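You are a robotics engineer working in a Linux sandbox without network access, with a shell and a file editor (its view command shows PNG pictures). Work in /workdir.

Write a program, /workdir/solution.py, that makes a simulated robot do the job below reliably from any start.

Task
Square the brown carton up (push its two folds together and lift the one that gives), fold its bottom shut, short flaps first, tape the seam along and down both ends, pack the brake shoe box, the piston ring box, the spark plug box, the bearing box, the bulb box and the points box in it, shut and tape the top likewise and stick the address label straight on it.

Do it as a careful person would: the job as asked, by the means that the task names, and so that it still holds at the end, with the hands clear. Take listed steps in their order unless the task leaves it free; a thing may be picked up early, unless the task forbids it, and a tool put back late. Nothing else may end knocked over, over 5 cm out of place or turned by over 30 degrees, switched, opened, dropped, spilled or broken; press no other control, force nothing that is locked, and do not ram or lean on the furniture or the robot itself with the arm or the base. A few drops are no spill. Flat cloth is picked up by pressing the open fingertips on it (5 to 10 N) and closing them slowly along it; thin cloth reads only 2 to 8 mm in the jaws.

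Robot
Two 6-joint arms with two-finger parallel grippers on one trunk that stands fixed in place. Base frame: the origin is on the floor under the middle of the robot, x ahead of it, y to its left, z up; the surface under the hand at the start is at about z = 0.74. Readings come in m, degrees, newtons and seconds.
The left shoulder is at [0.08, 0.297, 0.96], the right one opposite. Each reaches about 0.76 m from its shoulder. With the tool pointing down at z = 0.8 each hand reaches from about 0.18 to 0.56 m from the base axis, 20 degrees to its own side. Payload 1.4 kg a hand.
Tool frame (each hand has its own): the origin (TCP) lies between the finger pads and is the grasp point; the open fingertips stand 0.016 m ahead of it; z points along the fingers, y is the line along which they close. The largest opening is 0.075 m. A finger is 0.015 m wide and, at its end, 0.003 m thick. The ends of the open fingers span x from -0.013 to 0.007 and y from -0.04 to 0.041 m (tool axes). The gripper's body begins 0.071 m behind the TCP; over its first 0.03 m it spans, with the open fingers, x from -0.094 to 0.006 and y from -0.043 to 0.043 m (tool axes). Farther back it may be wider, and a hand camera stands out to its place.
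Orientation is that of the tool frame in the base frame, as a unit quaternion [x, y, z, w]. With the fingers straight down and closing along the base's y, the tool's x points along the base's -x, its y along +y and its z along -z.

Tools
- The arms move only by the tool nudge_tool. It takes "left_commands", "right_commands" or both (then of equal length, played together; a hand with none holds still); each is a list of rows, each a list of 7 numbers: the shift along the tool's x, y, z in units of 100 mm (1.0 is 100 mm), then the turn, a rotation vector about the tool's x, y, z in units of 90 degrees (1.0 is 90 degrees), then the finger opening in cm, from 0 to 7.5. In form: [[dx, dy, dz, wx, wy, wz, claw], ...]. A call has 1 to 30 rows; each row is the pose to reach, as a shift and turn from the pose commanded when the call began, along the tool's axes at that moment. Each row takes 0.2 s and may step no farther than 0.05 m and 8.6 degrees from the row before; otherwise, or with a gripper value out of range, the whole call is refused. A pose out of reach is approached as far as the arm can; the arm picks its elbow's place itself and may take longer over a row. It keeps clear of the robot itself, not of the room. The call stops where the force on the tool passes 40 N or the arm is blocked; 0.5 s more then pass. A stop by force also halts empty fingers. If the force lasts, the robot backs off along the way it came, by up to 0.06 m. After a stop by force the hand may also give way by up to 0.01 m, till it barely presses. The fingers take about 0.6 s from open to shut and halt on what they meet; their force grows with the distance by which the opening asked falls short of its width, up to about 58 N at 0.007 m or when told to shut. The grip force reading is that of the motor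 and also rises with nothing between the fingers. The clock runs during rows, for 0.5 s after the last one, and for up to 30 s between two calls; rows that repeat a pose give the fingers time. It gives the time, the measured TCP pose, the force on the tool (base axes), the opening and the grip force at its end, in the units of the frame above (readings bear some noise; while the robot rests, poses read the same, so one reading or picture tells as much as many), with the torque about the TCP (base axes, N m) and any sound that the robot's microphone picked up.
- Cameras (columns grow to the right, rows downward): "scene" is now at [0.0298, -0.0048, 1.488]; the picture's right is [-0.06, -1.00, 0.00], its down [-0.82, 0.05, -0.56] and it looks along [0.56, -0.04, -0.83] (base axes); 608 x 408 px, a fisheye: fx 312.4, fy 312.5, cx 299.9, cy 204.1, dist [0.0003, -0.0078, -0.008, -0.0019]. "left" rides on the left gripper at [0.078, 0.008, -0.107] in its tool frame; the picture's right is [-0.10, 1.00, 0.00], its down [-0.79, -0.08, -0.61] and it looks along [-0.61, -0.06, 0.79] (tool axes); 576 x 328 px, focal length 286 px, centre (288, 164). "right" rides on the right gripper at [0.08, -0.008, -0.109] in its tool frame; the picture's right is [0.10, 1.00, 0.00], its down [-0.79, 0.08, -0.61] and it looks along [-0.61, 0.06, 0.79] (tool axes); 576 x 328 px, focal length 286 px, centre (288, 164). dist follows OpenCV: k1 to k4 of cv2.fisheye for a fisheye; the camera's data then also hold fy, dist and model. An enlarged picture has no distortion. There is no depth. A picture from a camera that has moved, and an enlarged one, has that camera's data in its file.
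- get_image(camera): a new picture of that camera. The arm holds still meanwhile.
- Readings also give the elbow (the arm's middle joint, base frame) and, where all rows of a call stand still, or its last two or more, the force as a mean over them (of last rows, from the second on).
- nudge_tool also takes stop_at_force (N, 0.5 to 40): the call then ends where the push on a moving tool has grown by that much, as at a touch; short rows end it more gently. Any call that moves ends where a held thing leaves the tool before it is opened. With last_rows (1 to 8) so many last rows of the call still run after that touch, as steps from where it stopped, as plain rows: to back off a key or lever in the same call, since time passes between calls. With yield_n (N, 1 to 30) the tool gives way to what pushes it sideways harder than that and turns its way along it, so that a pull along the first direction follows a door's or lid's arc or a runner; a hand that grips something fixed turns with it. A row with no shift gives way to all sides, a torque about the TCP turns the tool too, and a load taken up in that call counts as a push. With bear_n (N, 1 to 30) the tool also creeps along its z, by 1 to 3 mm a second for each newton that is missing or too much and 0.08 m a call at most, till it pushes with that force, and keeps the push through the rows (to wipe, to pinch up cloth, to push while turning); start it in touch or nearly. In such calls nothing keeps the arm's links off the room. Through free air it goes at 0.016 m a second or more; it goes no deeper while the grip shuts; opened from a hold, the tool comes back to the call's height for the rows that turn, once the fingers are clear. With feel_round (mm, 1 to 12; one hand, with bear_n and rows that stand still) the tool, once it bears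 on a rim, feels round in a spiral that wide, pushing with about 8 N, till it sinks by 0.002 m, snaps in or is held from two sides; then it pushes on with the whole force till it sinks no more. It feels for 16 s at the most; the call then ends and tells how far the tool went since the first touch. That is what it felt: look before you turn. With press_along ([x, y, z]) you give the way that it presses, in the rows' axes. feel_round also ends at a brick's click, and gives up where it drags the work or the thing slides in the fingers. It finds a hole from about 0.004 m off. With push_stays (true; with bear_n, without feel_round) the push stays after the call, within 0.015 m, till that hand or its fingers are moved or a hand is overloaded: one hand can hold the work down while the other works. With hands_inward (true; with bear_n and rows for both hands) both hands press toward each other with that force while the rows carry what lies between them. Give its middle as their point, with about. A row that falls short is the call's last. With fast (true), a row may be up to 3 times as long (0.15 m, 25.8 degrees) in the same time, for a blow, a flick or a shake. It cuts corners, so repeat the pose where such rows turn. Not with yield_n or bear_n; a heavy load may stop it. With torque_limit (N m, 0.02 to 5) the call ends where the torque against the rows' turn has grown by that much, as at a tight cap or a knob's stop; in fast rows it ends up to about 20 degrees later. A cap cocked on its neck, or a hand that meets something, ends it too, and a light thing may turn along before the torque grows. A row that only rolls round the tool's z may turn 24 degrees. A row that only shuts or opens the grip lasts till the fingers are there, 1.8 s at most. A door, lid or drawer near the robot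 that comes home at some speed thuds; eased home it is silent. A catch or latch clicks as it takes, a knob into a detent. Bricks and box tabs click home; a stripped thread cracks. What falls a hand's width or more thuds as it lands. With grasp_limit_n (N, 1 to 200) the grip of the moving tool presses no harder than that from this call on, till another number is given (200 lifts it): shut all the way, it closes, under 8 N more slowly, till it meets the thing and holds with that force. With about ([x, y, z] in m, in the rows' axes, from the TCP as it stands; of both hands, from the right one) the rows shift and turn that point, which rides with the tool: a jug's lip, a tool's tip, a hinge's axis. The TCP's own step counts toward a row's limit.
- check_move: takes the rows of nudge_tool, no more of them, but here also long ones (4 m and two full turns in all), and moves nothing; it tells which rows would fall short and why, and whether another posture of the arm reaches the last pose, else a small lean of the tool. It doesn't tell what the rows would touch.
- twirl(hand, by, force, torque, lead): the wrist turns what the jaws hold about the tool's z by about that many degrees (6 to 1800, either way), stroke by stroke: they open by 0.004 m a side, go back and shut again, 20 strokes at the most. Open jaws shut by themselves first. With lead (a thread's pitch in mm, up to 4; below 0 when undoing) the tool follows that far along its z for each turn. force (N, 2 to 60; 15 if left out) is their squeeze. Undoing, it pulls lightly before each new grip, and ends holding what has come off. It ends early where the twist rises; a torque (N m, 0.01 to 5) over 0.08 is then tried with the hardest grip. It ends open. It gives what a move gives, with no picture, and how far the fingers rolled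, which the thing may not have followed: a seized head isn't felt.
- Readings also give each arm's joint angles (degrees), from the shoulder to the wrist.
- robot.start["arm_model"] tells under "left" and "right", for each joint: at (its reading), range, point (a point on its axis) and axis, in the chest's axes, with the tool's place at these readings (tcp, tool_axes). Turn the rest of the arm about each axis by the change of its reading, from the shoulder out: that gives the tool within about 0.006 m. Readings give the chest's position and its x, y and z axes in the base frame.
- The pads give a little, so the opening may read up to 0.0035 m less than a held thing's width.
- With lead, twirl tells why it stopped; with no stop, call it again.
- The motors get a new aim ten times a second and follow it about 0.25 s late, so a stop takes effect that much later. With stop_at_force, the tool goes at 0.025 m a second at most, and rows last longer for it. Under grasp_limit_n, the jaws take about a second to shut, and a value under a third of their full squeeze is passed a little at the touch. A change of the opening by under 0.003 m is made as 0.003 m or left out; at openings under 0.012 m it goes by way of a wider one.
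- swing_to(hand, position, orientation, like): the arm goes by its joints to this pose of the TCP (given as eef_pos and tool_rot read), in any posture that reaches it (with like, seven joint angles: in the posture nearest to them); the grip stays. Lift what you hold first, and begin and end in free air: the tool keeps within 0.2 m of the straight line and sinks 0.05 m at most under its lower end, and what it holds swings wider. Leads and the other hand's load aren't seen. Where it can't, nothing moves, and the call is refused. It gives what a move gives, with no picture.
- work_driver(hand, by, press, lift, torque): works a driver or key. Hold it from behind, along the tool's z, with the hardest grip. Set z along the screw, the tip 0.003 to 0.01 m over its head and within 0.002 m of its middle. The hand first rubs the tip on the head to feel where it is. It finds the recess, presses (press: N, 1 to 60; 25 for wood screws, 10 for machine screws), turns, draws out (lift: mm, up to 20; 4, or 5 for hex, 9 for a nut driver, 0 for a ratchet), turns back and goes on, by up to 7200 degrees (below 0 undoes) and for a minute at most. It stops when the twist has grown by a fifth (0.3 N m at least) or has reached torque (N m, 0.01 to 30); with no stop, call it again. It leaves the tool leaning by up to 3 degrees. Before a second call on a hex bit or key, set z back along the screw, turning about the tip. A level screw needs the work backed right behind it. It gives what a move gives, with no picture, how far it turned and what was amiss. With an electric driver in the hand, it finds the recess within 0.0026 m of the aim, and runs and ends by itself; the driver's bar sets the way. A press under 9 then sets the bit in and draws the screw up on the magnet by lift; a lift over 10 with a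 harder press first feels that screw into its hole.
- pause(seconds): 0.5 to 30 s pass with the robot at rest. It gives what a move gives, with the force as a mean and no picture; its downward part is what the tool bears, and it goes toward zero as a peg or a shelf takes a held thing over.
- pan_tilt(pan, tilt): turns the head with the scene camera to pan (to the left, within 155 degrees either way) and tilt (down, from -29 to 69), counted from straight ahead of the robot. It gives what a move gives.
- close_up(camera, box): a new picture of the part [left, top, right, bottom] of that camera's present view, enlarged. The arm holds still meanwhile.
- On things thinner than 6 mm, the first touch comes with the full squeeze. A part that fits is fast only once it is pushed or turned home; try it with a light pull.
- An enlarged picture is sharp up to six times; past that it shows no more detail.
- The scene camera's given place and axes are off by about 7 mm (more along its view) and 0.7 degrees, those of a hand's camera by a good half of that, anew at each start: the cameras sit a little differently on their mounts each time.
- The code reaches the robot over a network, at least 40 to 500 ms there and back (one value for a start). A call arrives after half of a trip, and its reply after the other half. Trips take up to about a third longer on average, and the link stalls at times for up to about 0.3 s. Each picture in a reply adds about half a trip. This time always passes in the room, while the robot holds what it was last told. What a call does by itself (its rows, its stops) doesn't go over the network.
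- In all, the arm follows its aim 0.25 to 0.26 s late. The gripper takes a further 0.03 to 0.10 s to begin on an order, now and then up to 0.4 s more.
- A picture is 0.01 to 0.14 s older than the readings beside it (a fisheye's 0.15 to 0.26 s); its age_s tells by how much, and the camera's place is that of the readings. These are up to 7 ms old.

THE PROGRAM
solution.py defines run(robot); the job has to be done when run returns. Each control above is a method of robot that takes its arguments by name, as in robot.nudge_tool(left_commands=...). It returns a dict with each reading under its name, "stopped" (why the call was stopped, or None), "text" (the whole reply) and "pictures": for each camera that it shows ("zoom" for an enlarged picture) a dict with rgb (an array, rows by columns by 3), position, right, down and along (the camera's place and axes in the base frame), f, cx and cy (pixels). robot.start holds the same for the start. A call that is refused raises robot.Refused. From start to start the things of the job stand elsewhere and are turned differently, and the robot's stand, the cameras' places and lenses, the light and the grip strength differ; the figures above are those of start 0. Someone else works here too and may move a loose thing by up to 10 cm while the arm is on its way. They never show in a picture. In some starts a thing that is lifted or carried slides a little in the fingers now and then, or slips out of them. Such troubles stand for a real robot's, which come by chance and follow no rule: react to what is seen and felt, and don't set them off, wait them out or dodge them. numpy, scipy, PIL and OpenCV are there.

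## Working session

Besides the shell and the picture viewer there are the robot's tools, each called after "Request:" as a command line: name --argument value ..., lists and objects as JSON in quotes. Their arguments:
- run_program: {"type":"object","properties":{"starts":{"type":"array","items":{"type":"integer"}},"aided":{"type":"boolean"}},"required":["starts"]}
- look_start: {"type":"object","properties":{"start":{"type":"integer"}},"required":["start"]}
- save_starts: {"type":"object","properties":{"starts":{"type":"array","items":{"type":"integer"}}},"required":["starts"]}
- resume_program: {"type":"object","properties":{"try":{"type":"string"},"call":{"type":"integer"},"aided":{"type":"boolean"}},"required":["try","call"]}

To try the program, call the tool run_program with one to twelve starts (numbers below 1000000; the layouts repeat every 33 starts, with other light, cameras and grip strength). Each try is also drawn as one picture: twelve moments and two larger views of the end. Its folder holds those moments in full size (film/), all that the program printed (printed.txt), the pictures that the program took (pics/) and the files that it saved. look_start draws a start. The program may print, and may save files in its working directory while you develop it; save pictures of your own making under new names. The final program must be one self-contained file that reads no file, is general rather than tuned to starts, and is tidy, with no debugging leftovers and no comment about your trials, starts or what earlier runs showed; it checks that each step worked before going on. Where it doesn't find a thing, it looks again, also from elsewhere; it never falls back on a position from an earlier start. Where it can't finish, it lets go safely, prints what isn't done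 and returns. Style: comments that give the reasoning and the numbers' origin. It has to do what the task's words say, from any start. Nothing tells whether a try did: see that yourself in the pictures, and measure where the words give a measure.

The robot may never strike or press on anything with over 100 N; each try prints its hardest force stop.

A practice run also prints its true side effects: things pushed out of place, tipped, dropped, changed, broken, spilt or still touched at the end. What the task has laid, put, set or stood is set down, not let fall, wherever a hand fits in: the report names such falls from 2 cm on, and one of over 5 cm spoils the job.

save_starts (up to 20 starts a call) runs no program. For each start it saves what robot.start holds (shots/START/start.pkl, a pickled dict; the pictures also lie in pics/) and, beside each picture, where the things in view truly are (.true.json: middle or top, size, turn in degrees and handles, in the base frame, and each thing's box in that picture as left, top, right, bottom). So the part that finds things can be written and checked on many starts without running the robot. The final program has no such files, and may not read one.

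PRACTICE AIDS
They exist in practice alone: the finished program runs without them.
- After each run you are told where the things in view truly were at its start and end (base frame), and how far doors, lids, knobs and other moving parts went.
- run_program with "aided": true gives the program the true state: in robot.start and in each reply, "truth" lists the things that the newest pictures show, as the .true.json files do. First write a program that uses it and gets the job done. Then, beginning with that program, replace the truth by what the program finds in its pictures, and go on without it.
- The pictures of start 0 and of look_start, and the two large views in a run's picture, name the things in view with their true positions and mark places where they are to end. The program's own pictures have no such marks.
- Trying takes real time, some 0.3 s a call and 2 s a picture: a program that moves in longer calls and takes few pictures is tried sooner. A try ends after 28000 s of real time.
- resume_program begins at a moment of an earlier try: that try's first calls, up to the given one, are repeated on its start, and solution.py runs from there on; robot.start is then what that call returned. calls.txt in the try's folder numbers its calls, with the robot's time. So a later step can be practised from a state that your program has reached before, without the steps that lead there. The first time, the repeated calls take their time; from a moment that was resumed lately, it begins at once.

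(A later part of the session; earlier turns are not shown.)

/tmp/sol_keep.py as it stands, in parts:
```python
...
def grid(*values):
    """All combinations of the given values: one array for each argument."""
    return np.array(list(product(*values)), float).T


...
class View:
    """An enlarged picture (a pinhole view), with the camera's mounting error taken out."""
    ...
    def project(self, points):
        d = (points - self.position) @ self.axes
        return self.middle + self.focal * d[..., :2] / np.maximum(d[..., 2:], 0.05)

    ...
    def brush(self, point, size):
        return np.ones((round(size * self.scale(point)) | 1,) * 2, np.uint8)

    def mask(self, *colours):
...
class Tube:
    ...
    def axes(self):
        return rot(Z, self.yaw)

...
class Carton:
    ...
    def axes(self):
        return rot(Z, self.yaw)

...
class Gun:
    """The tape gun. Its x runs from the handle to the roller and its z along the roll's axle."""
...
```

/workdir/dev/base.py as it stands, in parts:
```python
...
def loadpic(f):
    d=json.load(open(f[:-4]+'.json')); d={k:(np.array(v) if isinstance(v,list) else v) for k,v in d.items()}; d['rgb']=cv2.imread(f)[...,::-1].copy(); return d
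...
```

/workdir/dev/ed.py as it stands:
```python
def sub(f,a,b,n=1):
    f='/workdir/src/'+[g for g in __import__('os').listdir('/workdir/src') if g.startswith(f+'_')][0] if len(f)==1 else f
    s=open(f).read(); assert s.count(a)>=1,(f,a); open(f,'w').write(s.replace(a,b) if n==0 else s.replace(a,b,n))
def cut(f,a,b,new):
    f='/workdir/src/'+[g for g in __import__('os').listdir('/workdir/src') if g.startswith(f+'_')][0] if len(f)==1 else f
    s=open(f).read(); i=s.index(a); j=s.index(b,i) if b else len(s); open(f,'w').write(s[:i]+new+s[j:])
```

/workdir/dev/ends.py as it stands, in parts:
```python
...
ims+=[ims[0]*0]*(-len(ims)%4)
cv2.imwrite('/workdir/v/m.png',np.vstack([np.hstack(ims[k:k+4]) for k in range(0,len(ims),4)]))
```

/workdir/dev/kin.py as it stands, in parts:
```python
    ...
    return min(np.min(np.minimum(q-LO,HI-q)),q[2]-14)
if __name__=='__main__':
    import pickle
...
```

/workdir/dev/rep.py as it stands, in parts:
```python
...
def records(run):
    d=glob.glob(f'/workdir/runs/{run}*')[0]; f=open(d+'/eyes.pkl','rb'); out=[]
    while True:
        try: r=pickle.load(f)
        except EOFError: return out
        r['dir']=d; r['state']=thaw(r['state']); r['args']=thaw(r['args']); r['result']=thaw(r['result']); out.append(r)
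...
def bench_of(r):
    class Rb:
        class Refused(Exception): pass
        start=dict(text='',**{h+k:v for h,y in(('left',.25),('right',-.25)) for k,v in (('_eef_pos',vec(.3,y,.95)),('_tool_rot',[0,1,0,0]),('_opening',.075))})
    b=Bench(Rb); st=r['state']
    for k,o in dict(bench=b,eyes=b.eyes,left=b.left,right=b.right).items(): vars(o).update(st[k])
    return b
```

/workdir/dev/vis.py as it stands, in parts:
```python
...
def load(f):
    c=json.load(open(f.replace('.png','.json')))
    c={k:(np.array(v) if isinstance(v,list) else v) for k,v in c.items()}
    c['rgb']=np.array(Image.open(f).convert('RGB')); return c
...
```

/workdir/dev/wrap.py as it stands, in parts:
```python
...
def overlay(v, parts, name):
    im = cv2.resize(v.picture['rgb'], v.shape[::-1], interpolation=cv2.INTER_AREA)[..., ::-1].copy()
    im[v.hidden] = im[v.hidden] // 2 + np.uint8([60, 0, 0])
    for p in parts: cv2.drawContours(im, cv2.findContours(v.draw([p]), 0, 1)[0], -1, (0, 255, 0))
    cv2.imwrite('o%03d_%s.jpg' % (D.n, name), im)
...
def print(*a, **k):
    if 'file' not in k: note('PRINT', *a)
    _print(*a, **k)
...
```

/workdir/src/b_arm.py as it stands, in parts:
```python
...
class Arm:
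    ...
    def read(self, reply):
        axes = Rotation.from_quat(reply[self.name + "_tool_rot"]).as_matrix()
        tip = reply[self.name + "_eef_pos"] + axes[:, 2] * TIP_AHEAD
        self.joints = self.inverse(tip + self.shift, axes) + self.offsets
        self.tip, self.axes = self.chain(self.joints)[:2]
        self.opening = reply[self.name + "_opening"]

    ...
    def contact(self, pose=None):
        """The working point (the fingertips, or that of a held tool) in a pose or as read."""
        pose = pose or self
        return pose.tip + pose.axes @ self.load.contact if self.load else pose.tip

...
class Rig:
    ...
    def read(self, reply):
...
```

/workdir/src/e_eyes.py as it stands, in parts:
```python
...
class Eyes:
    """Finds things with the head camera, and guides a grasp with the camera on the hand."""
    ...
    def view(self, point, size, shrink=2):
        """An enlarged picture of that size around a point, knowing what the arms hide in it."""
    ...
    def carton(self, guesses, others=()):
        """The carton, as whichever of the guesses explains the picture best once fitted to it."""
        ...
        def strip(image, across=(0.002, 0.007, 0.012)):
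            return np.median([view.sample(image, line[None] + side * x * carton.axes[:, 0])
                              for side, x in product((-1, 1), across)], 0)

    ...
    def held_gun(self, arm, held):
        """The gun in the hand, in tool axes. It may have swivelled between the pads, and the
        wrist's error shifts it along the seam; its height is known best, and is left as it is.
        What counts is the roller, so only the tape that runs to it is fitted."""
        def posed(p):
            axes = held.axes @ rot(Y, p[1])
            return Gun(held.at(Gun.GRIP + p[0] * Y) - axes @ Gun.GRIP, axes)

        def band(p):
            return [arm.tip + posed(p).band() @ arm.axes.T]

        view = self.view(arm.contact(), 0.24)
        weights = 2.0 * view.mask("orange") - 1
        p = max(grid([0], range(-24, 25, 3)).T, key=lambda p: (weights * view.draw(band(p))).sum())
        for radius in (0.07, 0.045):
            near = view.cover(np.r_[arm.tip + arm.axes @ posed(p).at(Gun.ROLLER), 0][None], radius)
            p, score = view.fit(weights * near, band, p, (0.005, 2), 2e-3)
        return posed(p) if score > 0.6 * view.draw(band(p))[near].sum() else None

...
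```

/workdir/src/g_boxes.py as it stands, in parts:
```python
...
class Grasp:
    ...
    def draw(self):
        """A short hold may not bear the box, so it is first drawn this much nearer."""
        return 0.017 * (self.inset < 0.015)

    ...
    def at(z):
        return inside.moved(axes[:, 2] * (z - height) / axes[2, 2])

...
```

```bash
cd /workdir; cat dev/hg.py; sed -n 80,95p dev/wrap.py; grep -n "COLOURS = " -A14 src/c_view.py; sed -n 18,58p src/c_view.py; grep -n "def seek" -A22 src/e_eyes.py; grep -n "def view" -A32 src/e_eyes.py; cat dev/base.py
```

```text
exec(open('/workdir/dev/rep.py').read())
import os,re
def dataset():
    out=[]
    for run in sorted(glob.glob('/workdir/runs/1[12]*')):
        if not os.path.exists(run+'/eyes.pkl'): continue
        errs={int(l.split()[0]):l for l in open(run+'/log.txt',errors='ignore') if 'held gun True' in l}
        try: rs=records(os.path.basename(run))
        except Exception: continue
        for r in rs:
            if r['name']=='held_gun' and r['n'] in errs:
                m=re.findall(r'\[([^\]]*)\]',errs[r['n']])
                if len(m)<2: continue
                b=bench_of(r); arm=b.right; c=b.carton
                e=np.array([float(x) for x in m[1].split()])/1e3
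                true=arm.tip+arm.axes@r['result'].at(Gun.ROLLER)-c.axes@e
                out.append((os.path.basename(run),r['n'],r['state'],pic(r,r['views'][-1][0]),r['args'][-1],true,errs[r['n']].split()[-2:]))
    return out
def a_box(s, r, n, g, c): note(n, err(r, n, 0, 90)); (r or overlay(D.views[-1][2], g.parts(), 'box'))
def a_gun(s, r, *a): note('gun', err(r, 'red tape gun', 0, 360)); overlay(D.views[-1][2], r.parts() if r else [], 'gun')
def a_label(s, r, *a): note('label', err(r, 'address label', 90)); overlay(D.views[-1][2], r.parts() if r else [], 'label')
def world(arm, g): return Gun(arm.tip + arm.axes @ g.origin, arm.axes @ g.axes)
def a_held(s, r, arm, h):
    t = D.fresh.get('red tape gun'); w = world(arm, r or h)
    c = D.bench.carton; e = ''
    if t:
        o = vec(*t['centre']); v = (vec(*t['handles'][0]) - o) @ c.axes; lean = np.degrees(np.arctan2(v[1], v[2]) - np.arctan2(0.016, 0.094))
        true = o + c.axes @ vec(-v[0] * 1.5, 0.05 * cos(lean) - 0.1415 * sin(lean), -0.05 * sin(lean) - 0.1415 * cos(lean))
        e = '%s %.0f %.0f' % (((w.at(Gun.ROLLER) - true) @ c.axes * 1e3).round(), lean, np.degrees(v[0] / 0.095))
    note('held gun', bool(r), ((w.at(Gun.ROLLER) - world(arm, h).at(Gun.ROLLER)) @ c.axes * 1e3).round(), e)
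    overlay(D.views[-1][2], [w.band()], 'held')
watch(Eyes, 'carton', a_carton); watch(Eyes, 'box', a_box); watch(Eyes, 'gun', a_gun); watch(Eyes, 'label', a_label); watch(Eyes, 'held_gun', a_held)
watch(Eyes, 'fingertip', lambda s, r, arm: note('tip', arm.name, arm.tip, r and ((r[1] - r[0].project(arm.tip)) / r[0].scale(arm.tip) * 1e3).round(1)))
_hv = Eyes.hand_view
6:COLOURS = {
7-    "card": ((0.12, 0.28), (0.28, 0.46)),
8-    "wood": ((0.1, 0.27), (0.1, 0.28)),
9-    "grey": ((-0.12, 0.1), (-0.11, 0.17)),
10-    "blue": ((-3, -0.03), (-3, -0.14)),
11-    "green": ((-3, -0.14), (0.04, 3)),
12-    "red": ((0.36, 4), (-0.3, 0.25)),
13-    "orange": ((0.28, 1.2), (0.27, 4)),
14-    "yellow": ((-0.1, 0.28), (0.48, 4)),
15-}
16-
17-
18-class View:
19-    """An enlarged picture (a pinhole view), with the camera's mounting error taken out."""
20-
class View:
    """An enlarged picture (a pinhole view), with the camera's mounting error taken out."""

    def __init__(self, picture, mount, cast, shrink=2):
        rgb = cv2.resize(picture["rgb"], None, fx=1 / shrink, fy=1 / shrink,
                         interpolation=cv2.INTER_AREA)
        logs = np.log(cv2.GaussianBlur(rgb.astype(np.float32), (0, 0), 0.7) + 4)
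        self.chroma = logs[..., :2] - logs[..., 1:] - cast
        self.light = logs.mean(-1)
        self.glare = rgb[..., 0] > 243  # the red is cut off there, and with it log(R/G)
        self.white = (rgb.max(-1) > 243) & (rgb.min(-1) > 185)  # too bright to show its colour
        self.shape = self.light.shape
        self.focal = picture["f"] / shrink
        self.middle = vec(picture["cx"], picture["cy"]) / shrink - 0.5
        self.hidden = np.zeros(self.shape, bool)
        self.picture = picture
        self.remount(mount)

    def remount(self, mount):
        """mount: the camera's shift (3 numbers) and turn (3 more) from where it is said to be."""
        given = np.column_stack([self.picture[axis] for axis in ("right", "down", "along")])
        self.position = self.picture["position"] + given @ mount[:3]
        self.axes = given @ turned(mount[3:])

    def project(self, points):
        d = (points - self.position) @ self.axes
        return self.middle + self.focal * d[..., :2] / np.maximum(d[..., 2:], 0.05)

    def locate(self, pixels, height):
        """The points at that height which these pixels show."""
        flat = (pixels - self.middle) / self.focal
        rays = flat @ self.axes[:, :2].T + self.axes[:, 2]
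        return self.position + rays * (height - self.position[2]) / rays[..., 2:]

    def scale(self, points):
        """Pixels per metre at these points."""
        return self.focal / np.maximum((points - self.position) @ self.axes[:, 2], 0.05)

    def brush(self, point, size):
        return np.ones((round(size * self.scale(point)) | 1,) * 2, np.uint8)

64:    def seek(self, what, find, *args):
65-        """What find(*args) finds, if need be with the head turned to either side."""
66-        for pan in (0, 20, -20):
67-            self.turn(pan)
68-            if found := find(*args):
69-                self.turn(0)
70-                return found
71-        self.turn(0)
72-        raise Trouble(f"{what} is not to be seen")
73-
74-    def view(self, point, size, shrink=2):
75-        """An enlarged picture of that size around a point, knowing what the arms hide in it."""
76-        head = self.head
77-        ray = point - head["position"]
78-        aside = vec(ray @ head["right"], ray @ head["down"])
79-        angle = np.arctan2(norm(aside), ray @ head["along"])  # a fisheye's radius grows with it
80-        radius = min(size / 2 * head["f"] / norm(ray), 200)
81-        limits = head["rgb"].shape[1::-1]
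82-        pixel = np.clip(vec(head["cx"], head["cy"]) + head["f"] * angle * unit(aside),
83-                        radius, vec(*limits) - radius)
84-        box = np.r_[pixel - radius, pixel + radius].astype(int).tolist()
85-        reply = self.rig.read(self.rig.robot.close_up(camera="scene", box=box))
86-        view = View(reply["pictures"]["zoom"], self.mount, self.cast, shrink)
74:    def view(self, point, size, shrink=2):
75-        """An enlarged picture of that size around a point, knowing what the arms hide in it."""
76-        head = self.head
77-        ray = point - head["position"]
78-        aside = vec(ray @ head["right"], ray @ head["down"])
79-        angle = np.arctan2(norm(aside), ray @ head["along"])  # a fisheye's radius grows with it
80-        radius = min(size / 2 * head["f"] / norm(ray), 200)
81-        limits = head["rgb"].shape[1::-1]
82-        pixel = np.clip(vec(head["cx"], head["cy"]) + head["f"] * angle * unit(aside),
83-                        radius, vec(*limits) - radius)
84-        box = np.r_[pixel - radius, pixel + radius].astype(int).tolist()
85-        reply = self.rig.read(self.rig.robot.close_up(camera="scene", box=box))
86-        view = View(reply["pictures"]["zoom"], self.mount, self.cast, shrink)
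87-        for arm in self.rig.arms:
88-            body = view.cover(arm.spheres(arm.joints, arm.opening), 0.025)
89-            view.hidden |= body & ~view.mask("card", "wood", *BRIGHT_COLOURS)
90-        return view
91-
92-    def balance(self):
93-        """Find the camera's colour cast: at first as that which gives most pixels the colours of
94-        the table and the carton, and then more exactly from the carton alone."""
95-        view = self.view(vec(0.45, 0, TABLE), 0.8)
96-        table = view.chroma[view.draw(lying((0.46, 0.08), 0, vec(0.16, 0.4, 0)).parts()) > 0][::10]
97-        casts = grid(*[np.arange(-0.26, 0.265, 0.01)] * 2).T
98-        wood, card = ((cdist(casts + colour, table) < 0.04).sum(1)
99-                      for colour in (WOOD_COLOUR, CARD_COLOUR))
100-        cast = casts[np.argmax(wood * card)]
101-        for _ in range(4):
102-            self.cast = self.cast + cast
103-            view.chroma -= cast
104-            patches = view.patches(view.mask("card") & (view.light > view.table_light()), 0.002)
105-            if not patches:
106-                return False
import glob,pickle,sys,time,json,os
SRC=[f for f in sorted(glob.glob('/workdir/src/[a-w]_*.py'))]
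exec(compile(''.join(open(f).read() for f in SRC),'SRC','exec'))
np.set_printoptions(precision=3,suppress=True,linewidth=200)
def loadpic(f):
    d=json.load(open(f[:-4]+'.json')); d={k:(np.array(v) if isinstance(v,list) else v) for k,v in d.items()}; d['rgb']=cv2.imread(f)[...,::-1].copy(); return d
def resample(pics,point,size,head):
    """what close_up would give, made from pictures taken from the same place"""
    al=unit(point-head['position']); r=unit(np.cross(head['down'],al)); dn=np.cross(al,r); f=304/np.tan(size/2/norm(point-head['position']))
    u,v=np.meshgrid(np.arange(608)+.5-304,np.arange(608)+.5-304); rays=u[...,None]*r+v[...,None]*dn+f*al; out=np.full((608,608,3),90,np.uint8)
    for p in sorted(pics,key=lambda p:p['f']):
        x,y,z=(rays@p[k] for k in('right','down','along'))
        if p.get('model')=='fisheye':
            q=np.hypot(x,y); t=np.arctan2(q,z); k=p['dist']; t=t*(1+k[0]*t**2+k[1]*t**4+k[2]*t**6+k[3]*t**8); x,y=x*t/q,y*t/q
        else: x,y=x/z,y/z
        mx,my=(p['cx']-.5+p['f']*x).astype('f4'),(p['cy']-.5+p['f']*y).astype('f4'); H,W=p['rgb'].shape[:2]; ok=(mx>0)&(mx<W-1)&(my>0)&(my<H-1)
        out[ok]=cv2.remap(p['rgb'],mx,my,cv2.INTER_LINEAR)[ok]
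    return dict(rgb=out,position=head['position'],right=r,down=dn,along=al,f=f,cx=304,cy=304)
class OffEyes(Eyes):
    def __init__(s,pics,head): s.pics,s.head=pics,head; s.mount,s.cast=np.zeros(6),np.zeros(2); s.views=[]
    def view(s,point,size,shrink=2):
        v=View(resample(s.pics,point,size,s.head),s.mount,s.cast,shrink); s.views.append(v); return v
def overlay(v,parts,size=None):
    im=cv2.resize(v.picture['rgb'],v.shape[::-1],interpolation=cv2.INTER_AREA)[...,::-1].copy()
    im[v.hidden]=im[v.hidden]//2+np.uint8([60,0,0]); cv2.drawContours(im,cv2.findContours(v.draw(parts),0,1)[0],-1,(0,255,0)); return im if size is None else cv2.resize(im,(size,size))
```

```bash
cd /workdir/dev; cat > hg2.py <<'EOF'
exec(open('/workdir/dev/rep.py').read())
out=[]
t0=time.time()
for run in ['146_start194','143_start161','144_start172','146_start190','143_start165','145_start177','145_start180','146_start178','146_start181','146_start189','146_start191','146_start195','144_start163','143_start162','146_start198','146_start199','146_start192','146_start193','145_start183','145_start186','144_start173','144_start175']:
    d='/workdir/runs/'+run
    rs=[r for r in records(run) if r['name']=='held_gun']
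    files=sorted(glob.glob(d+'/pics/*zoom*.png'))
    # only pictures with a like focal length
    cand={}
    for f in files:
        j=json.load(open(f[:-4]+'.json'))
        if 1700<j['f']<2400: cand[int(cv2.imread(f).sum())]=f
    for r in rs:
        n=r['views'][-1][0]
        if n not in cand: print('miss',run,r['n']); continue
        b=bench_of(r); a=b.right; e=r['state']['eyes']; h=r['args'][-1]
        out.append(dict(run=run,n=r['n'],f=cand[n],mount=e['mount'],cast=e['cast'],tip=a.tip,axes=a.axes,held=(h.origin,h.axes),caxes=b.carton.axes))
    print(run,len(rs),round(time.time()-t0),flush=True)
pickle.dump(out,open('hg2.pkl','wb'))
EOF
timeout 300 python hg2.py 2>&1 | tail -30
```

```text
miss 146_start194 372
146_start194 8 1
miss 143_start161 527
143_start161 5 2
144_start172 4 3
146_start190 3 4
143_start165 2 6
145_start177 3 7
145_start180 3 8
146_start178 2 9
146_start181 2 10
146_start189 2 10
146_start191 2 12
146_start195 2 12
144_start163 2 14
143_start162 2 15
146_start198 2 16
146_start199 2 17
146_start192 2 18
146_start193 2 19
145_start183 2 20
145_start186 2 21
144_start173 2 22
144_start175 2 23
```

```bash
cd /workdir/dev; cat > hg3.py <<'EOF'
exec(open('/workdir/dev/rep.py').read())
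S=pickle.load(open('hg2.pkl','rb'))
class A: pass
def setup(s):
    a=A(); a.tip,a.axes=s['tip'],s['axes']; h=Gun(*s['held']); a.contact=lambda: a.tip+a.axes@h.at(Gun.ROLLER)
    v=View(loadpic(s['f']),s['mount'],s['cast'],2); e=Eyes.__new__(Eyes); e.view=lambda *x:v
    return a,h,v,e
def sheet(ims,n):
    while len(ims)%n: ims.append(ims[0]*0)
    cv2.imwrite('/workdir/v/m.png',np.vstack([np.hstack(ims[i:i+n]) for i in range(0,len(ims),n)]))
if __name__=='__main__':
    ims=[]
    for s in S[:4]+S[7:9]+S[11:12]+S[15:17]:
        a,h,v,e=setup(s); im=overlay(v,[a.tip+h.band()@a.axes.T]); m=im.copy(); m[v.mask('orange')]=(255,0,255)
        cv2.putText(im,s['run'][-3:]+' %d'%s['n'],(3,14),0,.5,(255,255,255)); ims+=[im,m]
    sheet(ims,6)
EOF
python hg3.py
```

```text
(no output)
```

View /workdir/v/m.png

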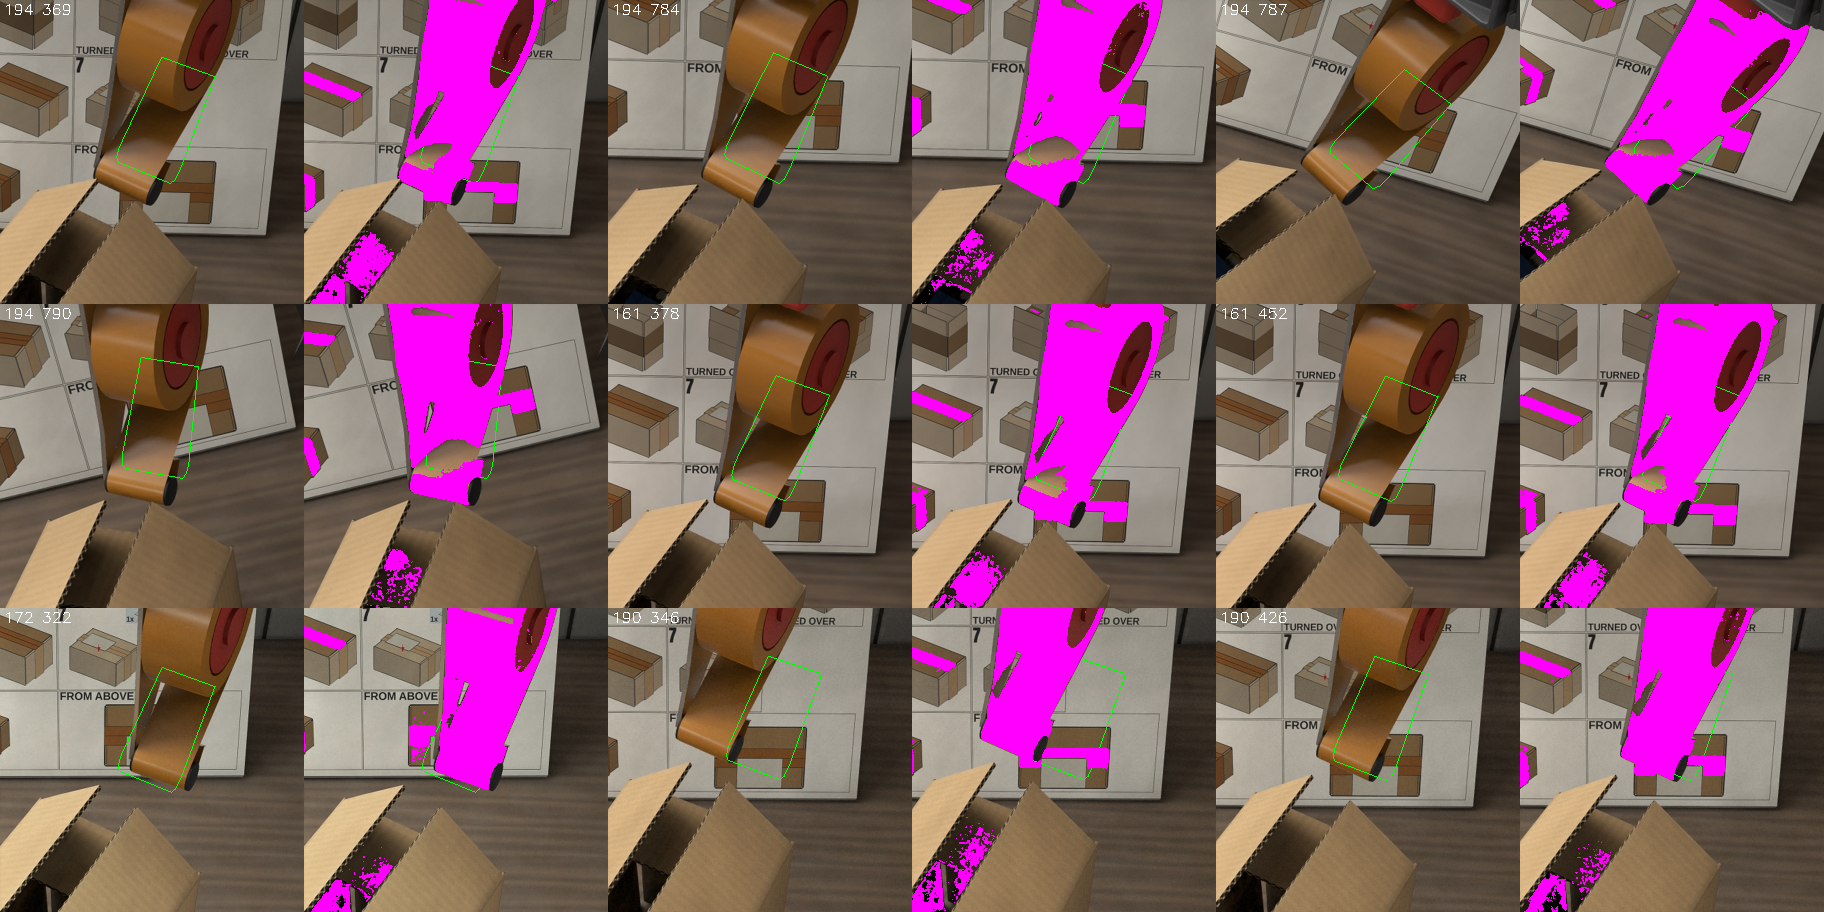

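```bash
cd /workdir/dev; cat > e_.py <<'EOF'
exec(open('/workdir/dev/ed.py').read())
sub('e','''        weights = 2.0 * view.mask("orange") - 1
        p = max(grid([0], range(-24, 25, 3)).T, key=lambda p: (weights * view.draw(band(p))).sum())
''','''        orange = view.mask("orange")
        amid = cv2.morphologyEx(orange.astype(np.uint8), cv2.MORPH_CLOSE,
                                view.brush(arm.contact(), 0.03)) > 0
        gloss = amid & view.mask("card", "wood")  # where it mirrors a lamp, the tape looks paler
        weights = np.select([orange, gloss], [1, 0.7], -1)
        p = max(grid([0], range(-24, 25, 3)).T, key=lambda p: (weights * view.draw(band(p))).sum())
''')
EOF
cp ../src/e_eyes.py /tmp/e_eyes_old.py; python e_.py
cat > hg4.py <<'EOF'
__name__='x'
exec(open('hg3.py').read())
import re
ims=[]
for s in S:
    a,h,v,e=setup(s); r=e.held_gun(a,h)
    old=[l for l in open('/workdir/runs/'+s['run']+'/log.txt',errors='ignore') if 'held gun' in l and int(l.split()[0])==s['n']][0].split('held gun')[1].strip()
    d=((a.axes@((r or h).at(Gun.ROLLER)-h.at(Gun.ROLLER)))@s['caxes']*1e3).round()
    print(s['run'],s['n'],old,'->',bool(r),d)
    im=overlay(v,[a.tip+(r or h).band()@a.axes.T]); c=v.project(a.tip+a.axes@(r or h).at(Gun.ROLLER)).astype(int)
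    im=cv2.copyMakeBorder(im,99,99,99,99,0)[c[1]+99-90:c[1]+99+60,c[0]+99-75:c[0]+99+85].copy()
    cv2.putText(im,s['run'][-3:]+' %d'%s['n'],(3,14),0,.5,(255,255,255)); ims+=[im]
sheet(ims,10)
EOF
python hg4.py | paste - - | cut -c1-170
```

```text
146_start194 369 False [0. 0. 0.] -> True [ 8. 28. -0.]	146_start194 784 False [0. 0. 0.] -> True [ 7. 28. -0.]
146_start194 787 False [0. 0. 0.] -> True [ 8. 30. -0.]	146_start194 790 True [ 23. -22.   2.] -> True [ 6. 27. -0.]
146_start194 868 False [0. 0. 0.] -> True [ 6. 27. -0.]	146_start194 871 False [0. 0. 0.] -> True [ 8. 28. -0.]
146_start194 874 True [ 24. -25.   2.] -> True [ 7. 26. -0.]	143_start161 378 True [10. -5.  0.] -> True [ 1. 31. -0.]
143_start161 452 True [11. -2.  0.] -> True [ 4. 30.  0.]	143_start161 524 False [0. 0. 0.] -> True [ 2. 30. -0.]
143_start161 962 True [ 2. 29. -0.] -> True [ 1. 29. -0.]	144_start172 322 True [-5. -6.  0.] -> True [-4. -6.  0.]
144_start172 399 True [-5. -5.  0.] -> True [-4. -6.  0.]	144_start172 478 True [-10.  -5.   0.] -> True [-5. -5.  0.]
144_start172 859 True [-5. -5.  0.] -> True [-5. -5.  0.]	146_start190 346 True [46.  4.  5.] -> True [47.  5.  5.]
146_start190 426 True [15.  5.  0.] -> True [14.  6.  0.]	146_start190 866 True [7. 7. 0.] -> True [7. 7. 0.]
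143_start165 384 True [36. 17.  3.] -> True [36. 18.  3.]	143_start165 807 True [ 1. 16. -0.] -> True [ 1. 16. -0.]
145_start177 387 True [-11.   3.   0.] -> True [-8.  3.  0.]	145_start177 964 True [95. 21. 23.] -> True [96. 21. 23.]
145_start177 1064 True [-9.  3.  0.] -> True [-10.   7.   0.]	145_start180 371 True [35.  3.  3.] -> True [37.  3.  3.]
145_start180 421 True [7. 8. 0.] -> True [8. 8. 0.]	145_start180 830 True [-8.  6.  0.] -> True [-4.  6.  0.]
146_start178 347 True [-13.  -1.   1.] -> True [-12.  -1.   0.]	146_start178 757 True [-15.   1.   1.] -> True [-13.   2.   0.]
146_start181 359 True [-13.  -7.   0.] -> True [-11.  -7.   0.]	146_start181 800 True [-13.  -5.   1.] -> True [-13.  -5.   1.]
146_start189 385 True [-11.  19.   0.] -> True [-10.  19.   0.]	146_start189 788 True [-12.  18.   0.] -> True [-12.  18.   0.]
146_start191 411 True [-17.   5.   1.] -> True [-15.   6.   1.]	146_start191 792 True [-17.   2.   1.] -> True [-14.   2.   1.]
146_start195 389 True [ 9. 17.  0.] -> True [11. 17.  0.]	146_start195 782 True [ 7. 18.  0.] -> True [ 6. 18.  0.]
144_start163 365 True [ -4. -10.   0.] -> True [-2. -9.  0.]	144_start163 835 True [ -2. -11.  -0.] -> True [ -0. -11.  -0.]
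143_start162 403 True [ 3. 18. -0.] -> True [ 3. 18. -0.]	143_start162 792 True [ 5. 21. -0.] -> True [ 4. 21. -0.]
146_start198 348 True [ 3. 14. -0.] -> True [ 5. 15. -0.]	146_start198 765 True [ 3. 15. -0.] -> True [ 3. 15. -0.]
146_start199 352 True [-2.  9. -0.] -> True [ 0.  8. -0.]	146_start199 761 True [-1. 10.  0.] -> True [-2. 10.  0.]
146_start192 358 True [-5. 14.  0.] -> True [-5. 15.  0.]	146_start192 745 True [ 5. 15. -0.] -> True [ 5. 15. -0.]
146_start193 361 True [ 0. 14. -0.] -> True [ 4. 14. -0.]	146_start193 767 True [ 0. 15. -0.] -> True [-0. 15. -0.]
145_start183 347 True [ 0. 12. -0.] -> True [ 3. 12. -0.]	145_start183 727 True [ 2.  9. -0.] -> True [ 3.  9. -0.]
145_start186 420 True [5. 7. 0.] -> True [5. 7. 0.]	145_start186 869 True [4. 8. 0.] -> True [4. 8. 0.]
144_start173 375 True [-13.   5.   0.] -> True [-10.   5.  -0.]	144_start173 786 True [5. 5. 0.] -> True [6. 6. 0.]
144_start175 334 True [5. 3. 0.] -> True [5. 3. 0.]	144_start175 777 True [5. 2. 0.] -> True [ 4.  2. -0.]
```

View /workdir/v/m.png

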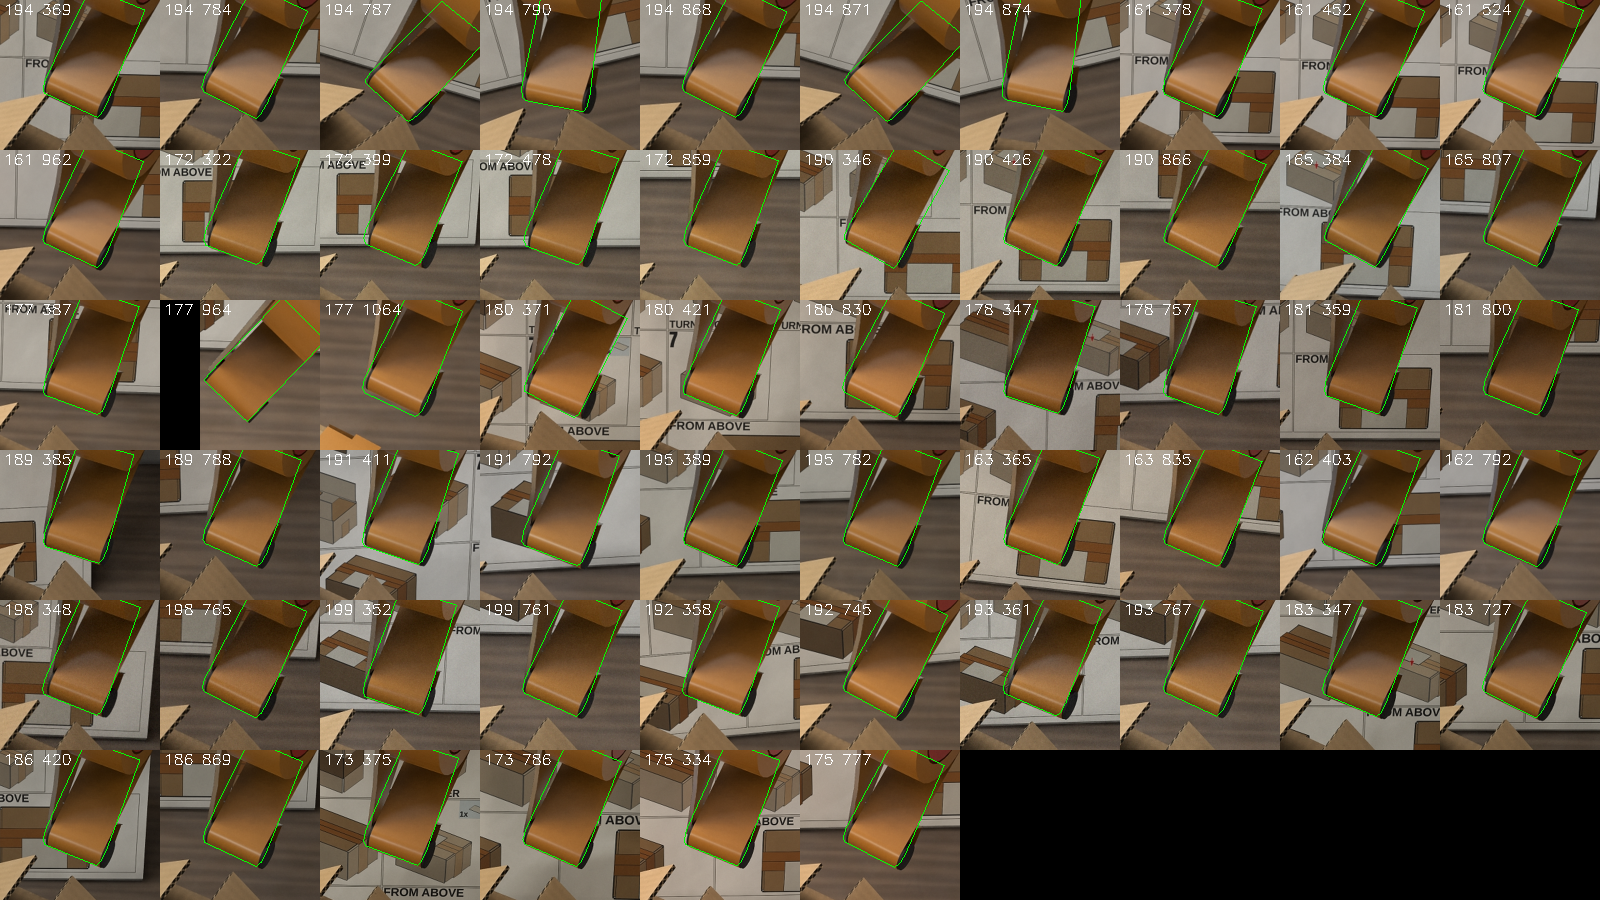

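```bash
cd /workdir/dev; cat mk.py | head -40; python mk.py final; cd ..; python -c "
import ast;s=open('solution.py').read();ast.parse(s);print(len(s.splitlines()))"; awk 'length>100' solution.py; grep -n "open(\|pickle\|imwrite\|truth\|imread\|np.load\|np.save" solution.py; head -40 solution.py; tail -110 solution.py
```

```text
"""mk.py [last|+n] [run:first ...]: build solution.py with the wrapper; 'final' builds it plain"""
import os,sys,glob,pickle,zlib,base64
src=''.join(open(f).read() for f in sorted(glob.glob('/workdir/src/[a-w]_*.py'))); a=sys.argv[1:]
if a[:1]!=['final']:
    last=a[0] if a else '99'; sts={}
    for x in a[1:]:
        run,first=x.split(':'); first,_,at=first.partition('@'); first=int(first); d=sorted(glob.glob(f'/workdir/runs/{run}*'))[0]
        ck=pickle.load(open(f'{d}/ck{first:02d}.pkl','rb'))
        t=[float(l.split()[1]) for l in open(d+'/log.txt') if f'===== {first} ' in l][0]
        if at:
            f=open(d+'/eyes.pkl','rb')
            while (r:=pickle.load(f))['n']<int(at): pass
            ck=(r['n'],r['state']); t=[float(l.split()[1]) for l in open(d+'/log.txt') if l.split()[:1]==[str(r['n'])]][0]
        sts[t]=(first,first+int(last) if last[0]=='+' else int(last),base64.b64encode(zlib.compress(pickle.dumps(ck))).decode()); print(os.path.basename(d),'resume at call',ck[0])
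    if os.environ.get('X'): src+=open(os.environ['X']).read()
    src+=f'\nTRACE={os.environ.get("TRACE","").split()}\nFIRST,LAST,TRIES,STATES=0,{int(last)},{os.environ.get("TR",0)},{sts!r}\n'+open('/workdir/dev/wrap.py').read()
open('/workdir/solution.py','w').write(src); compile(src,'s','exec')
2976
"""Set up a flat carton, tape its bottom, pack six boxes, tape its top and label it.

The head camera finds every thing by fitting a model of it to an enlarged picture, and a hand's own
camera guides it the last way to a box. Every step is looked at afterwards and done again if it did
not take. The arms are soft, so a force is applied by aiming past the contact by what the joints
give under that force.
Units: metres, degrees, newtons. Positions are in the base frame unless a comment says otherwise.
"""
from contextlib import suppress
from dataclasses import dataclass, field, replace
from functools import lru_cache
from itertools import product

import cv2
import numpy as np
from scipy.ndimage import binary_closing, binary_fill_holes
from scipy.optimize import least_squares
from scipy.spatial.distance import cdist
from scipy.spatial.transform import Rotation

# --------------------------------------------------------------------------------------- geometry

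X, Y, Z = np.eye(3)
FLAT = np.array([1.0, 1.0, 0.0])  # multiplying by this drops the height
DOWN = np.diag([-1.0, 1.0, -1.0])  # tool pointing down, jaws closing along y, camera at the back
TABLE = 0.74


class Trouble(Exception):
    """A step went wrong in a way that calls for a new look and another attempt."""


def vec(*parts):
    return np.array(parts, float)


def norm(v):
    return np.linalg.norm(v, axis=-1)


    rig.settle(arm)
    for back in (0, 0.005, 0.01):
        for _ in range(2):
            rig.move({arm: grasp.moved(-back * inwards)}, step=0.008, hold=1)
            arm.correct()
        with suppress(Trouble):  # the call is stopped if the jaws slip off the feeder's lip
            rig.grip([arm], 20)
            if arm.opening < 0.003:  # or else they have the lip as well
                break
        rig.release([arm], grasp.jaws)
    else:
        rig.move({arm: grasp.moved(-0.035 * inwards)}, step=0.008)
        raise Trouble("the label can't be taken without its feeder")
    arm.load = Load(LABEL, Block(0.03 * Z, grasp.axes.T @ label.axes, vec(0.055, 0.04, 0.03)))
    rig.move({arm: arm.aim.moved(drawn_off(label))}, step=0.008)
    bench.rest(arm)
    if (seen := eyes.label(label.centre, LABEL_HEIGHT)) and not shifted(label, seen, 0.04, 20):
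        arm.load = None
        raise Trouble("the label has stayed on its feeder")


def on_label(carton, along, above, force=0):
    return Goal(label_spot(carton, along, above), tilted(-45, 45, -60), 0, -force * Z)


def lay_label(bench):
    """Lay the label on the top, its long side along the seam; the left hand pins it there."""
    rig, left, right, carton = bench.rig, bench.left, bench.right, see_top(bench)
    axes = rot(Z, carton.yaw - 90) @ right.load.thing.axes.T

    def lay(along, above):
        return Goal(label_spot(carton, along, above), axes)

    bench.approach({right: lay(0.025, 0.095)})
    # The wrist's error puts the label up to 7 degrees askew. Of what is seen in the air, 0.7 is
    # left when it lies; jaws that are swung aside bend it obliquely, which adds a little.
    swing = wrap(bearing(axes[:, 2]) - carton.yaw + 90)
    axes = rot(Z, 0.045 * (swing + 30) - 0.7 * bench.eyes.held_label(right)) @ axes
    rig.move({right: lay(0.025, 0.095)}, hold=1)
    # The free end droops and touches first; the hand comes down along the arc of the paper.
    rig.move({right: [lay(0.025, 0.07), lay(0.035, 0.05), lay(0.045, 0.025), lay(0.05, 0.01)]},
             step=0.008, hold=1)
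    right.load = None
    try:
        bench.go({left: on_label(carton, -0.035, 0.05)})
        rig.move({left: [on_label(carton, -0.035, 0.003, force) for force in (0, 5)]},
                 step=0.01, hold=2)
    finally:
        bench.let_go(right, 0.01)
    rig.move({right: lay(0.085, 0.014)}, step=0.005)
    rig.move({right: lay(0.15, 0.05)}, step=0.012)
    bench.rest(right)
    rig.move({left: [on_label(carton, -0.035, above) for above in (0.003, 0.06)]}, step=0.01)
    bench.rest()


def stick_label(bench):
    """Take the label, lay it and press it on, going on from wherever an earlier go has left off."""
    rig, left, eyes = bench.rig, bench.left, bench.eyes
    if not bench.right.load and not eyes.label(bench.see_carton().centre, bench.carton.top + CARD):
        take_label(bench)
    if bench.right.load:
        lay_label(bench)
    carton = see_top(bench)
    label = eyes.seek("the label", eyes.label, carton.centre, carton.top + CARD)
    middle = (label.centre - carton.centre) @ carton.axes[:, 1]
    bench.approach({left: on_label(carton, middle, 0.05)})
    for along in middle + vec(0, 0.04, -0.04):  # spot by spot; wiping would drag the label along
        stages = ((0.02, 0), (0.003, 0), (0.003, 6))
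        rig.move({left: [on_label(carton, along, *stage) for stage in stages]}, step=0.01, hold=2)
        rig.move({left: [on_label(carton, along, *stage) for stage in stages[1::-1]]}, step=0.01)
    rig.move({left: left.aim.moved(0.04 * Z)})
    bench.rest()
    label = eyes.seek("the label", eyes.label, carton.centre, carton.top + CARD)
    if abs(wrap(yaw_of(label) - carton.yaw, 90)) > 8:
        print("The label is not straight.")


# -------------------------------------------------------------------------------------------- job

STEPS = (
    ("looking over the table", get_ready),
    ("making room", make_room),
    ("squaring the carton", square),
    ("standing it on its top", stand_on_top),
    ("folding the short bottom flaps", fold_short_flaps),
    ("folding the long bottom flaps", fold_long_flaps),
    ("taping the bottom", tape),
    ("laying the carton down", lay_down),
    ("standing it upright", stand_upright),
    ("packing the boxes", pack),
    ("folding the short top flaps", fold_short_flaps),
    ("folding the long top flaps", fold_long_flaps),
    ("taping the top", tape),
    ("sticking on the label", stick_label),
    ("putting the tape gun back", return_gun),
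)


def run(robot):
    bench = Bench(robot)
    for number, (_, step) in enumerate(STEPS):
        try:
            bench.attempt(step)
        except Trouble as trouble:
            print(f"Stopped: {trouble}. Not done:", ", ".join(what for what, _ in STEPS[number:]))
            with suppress(Trouble, robot.Refused):
                bench.back_off()
            return
    print("Done.")
```

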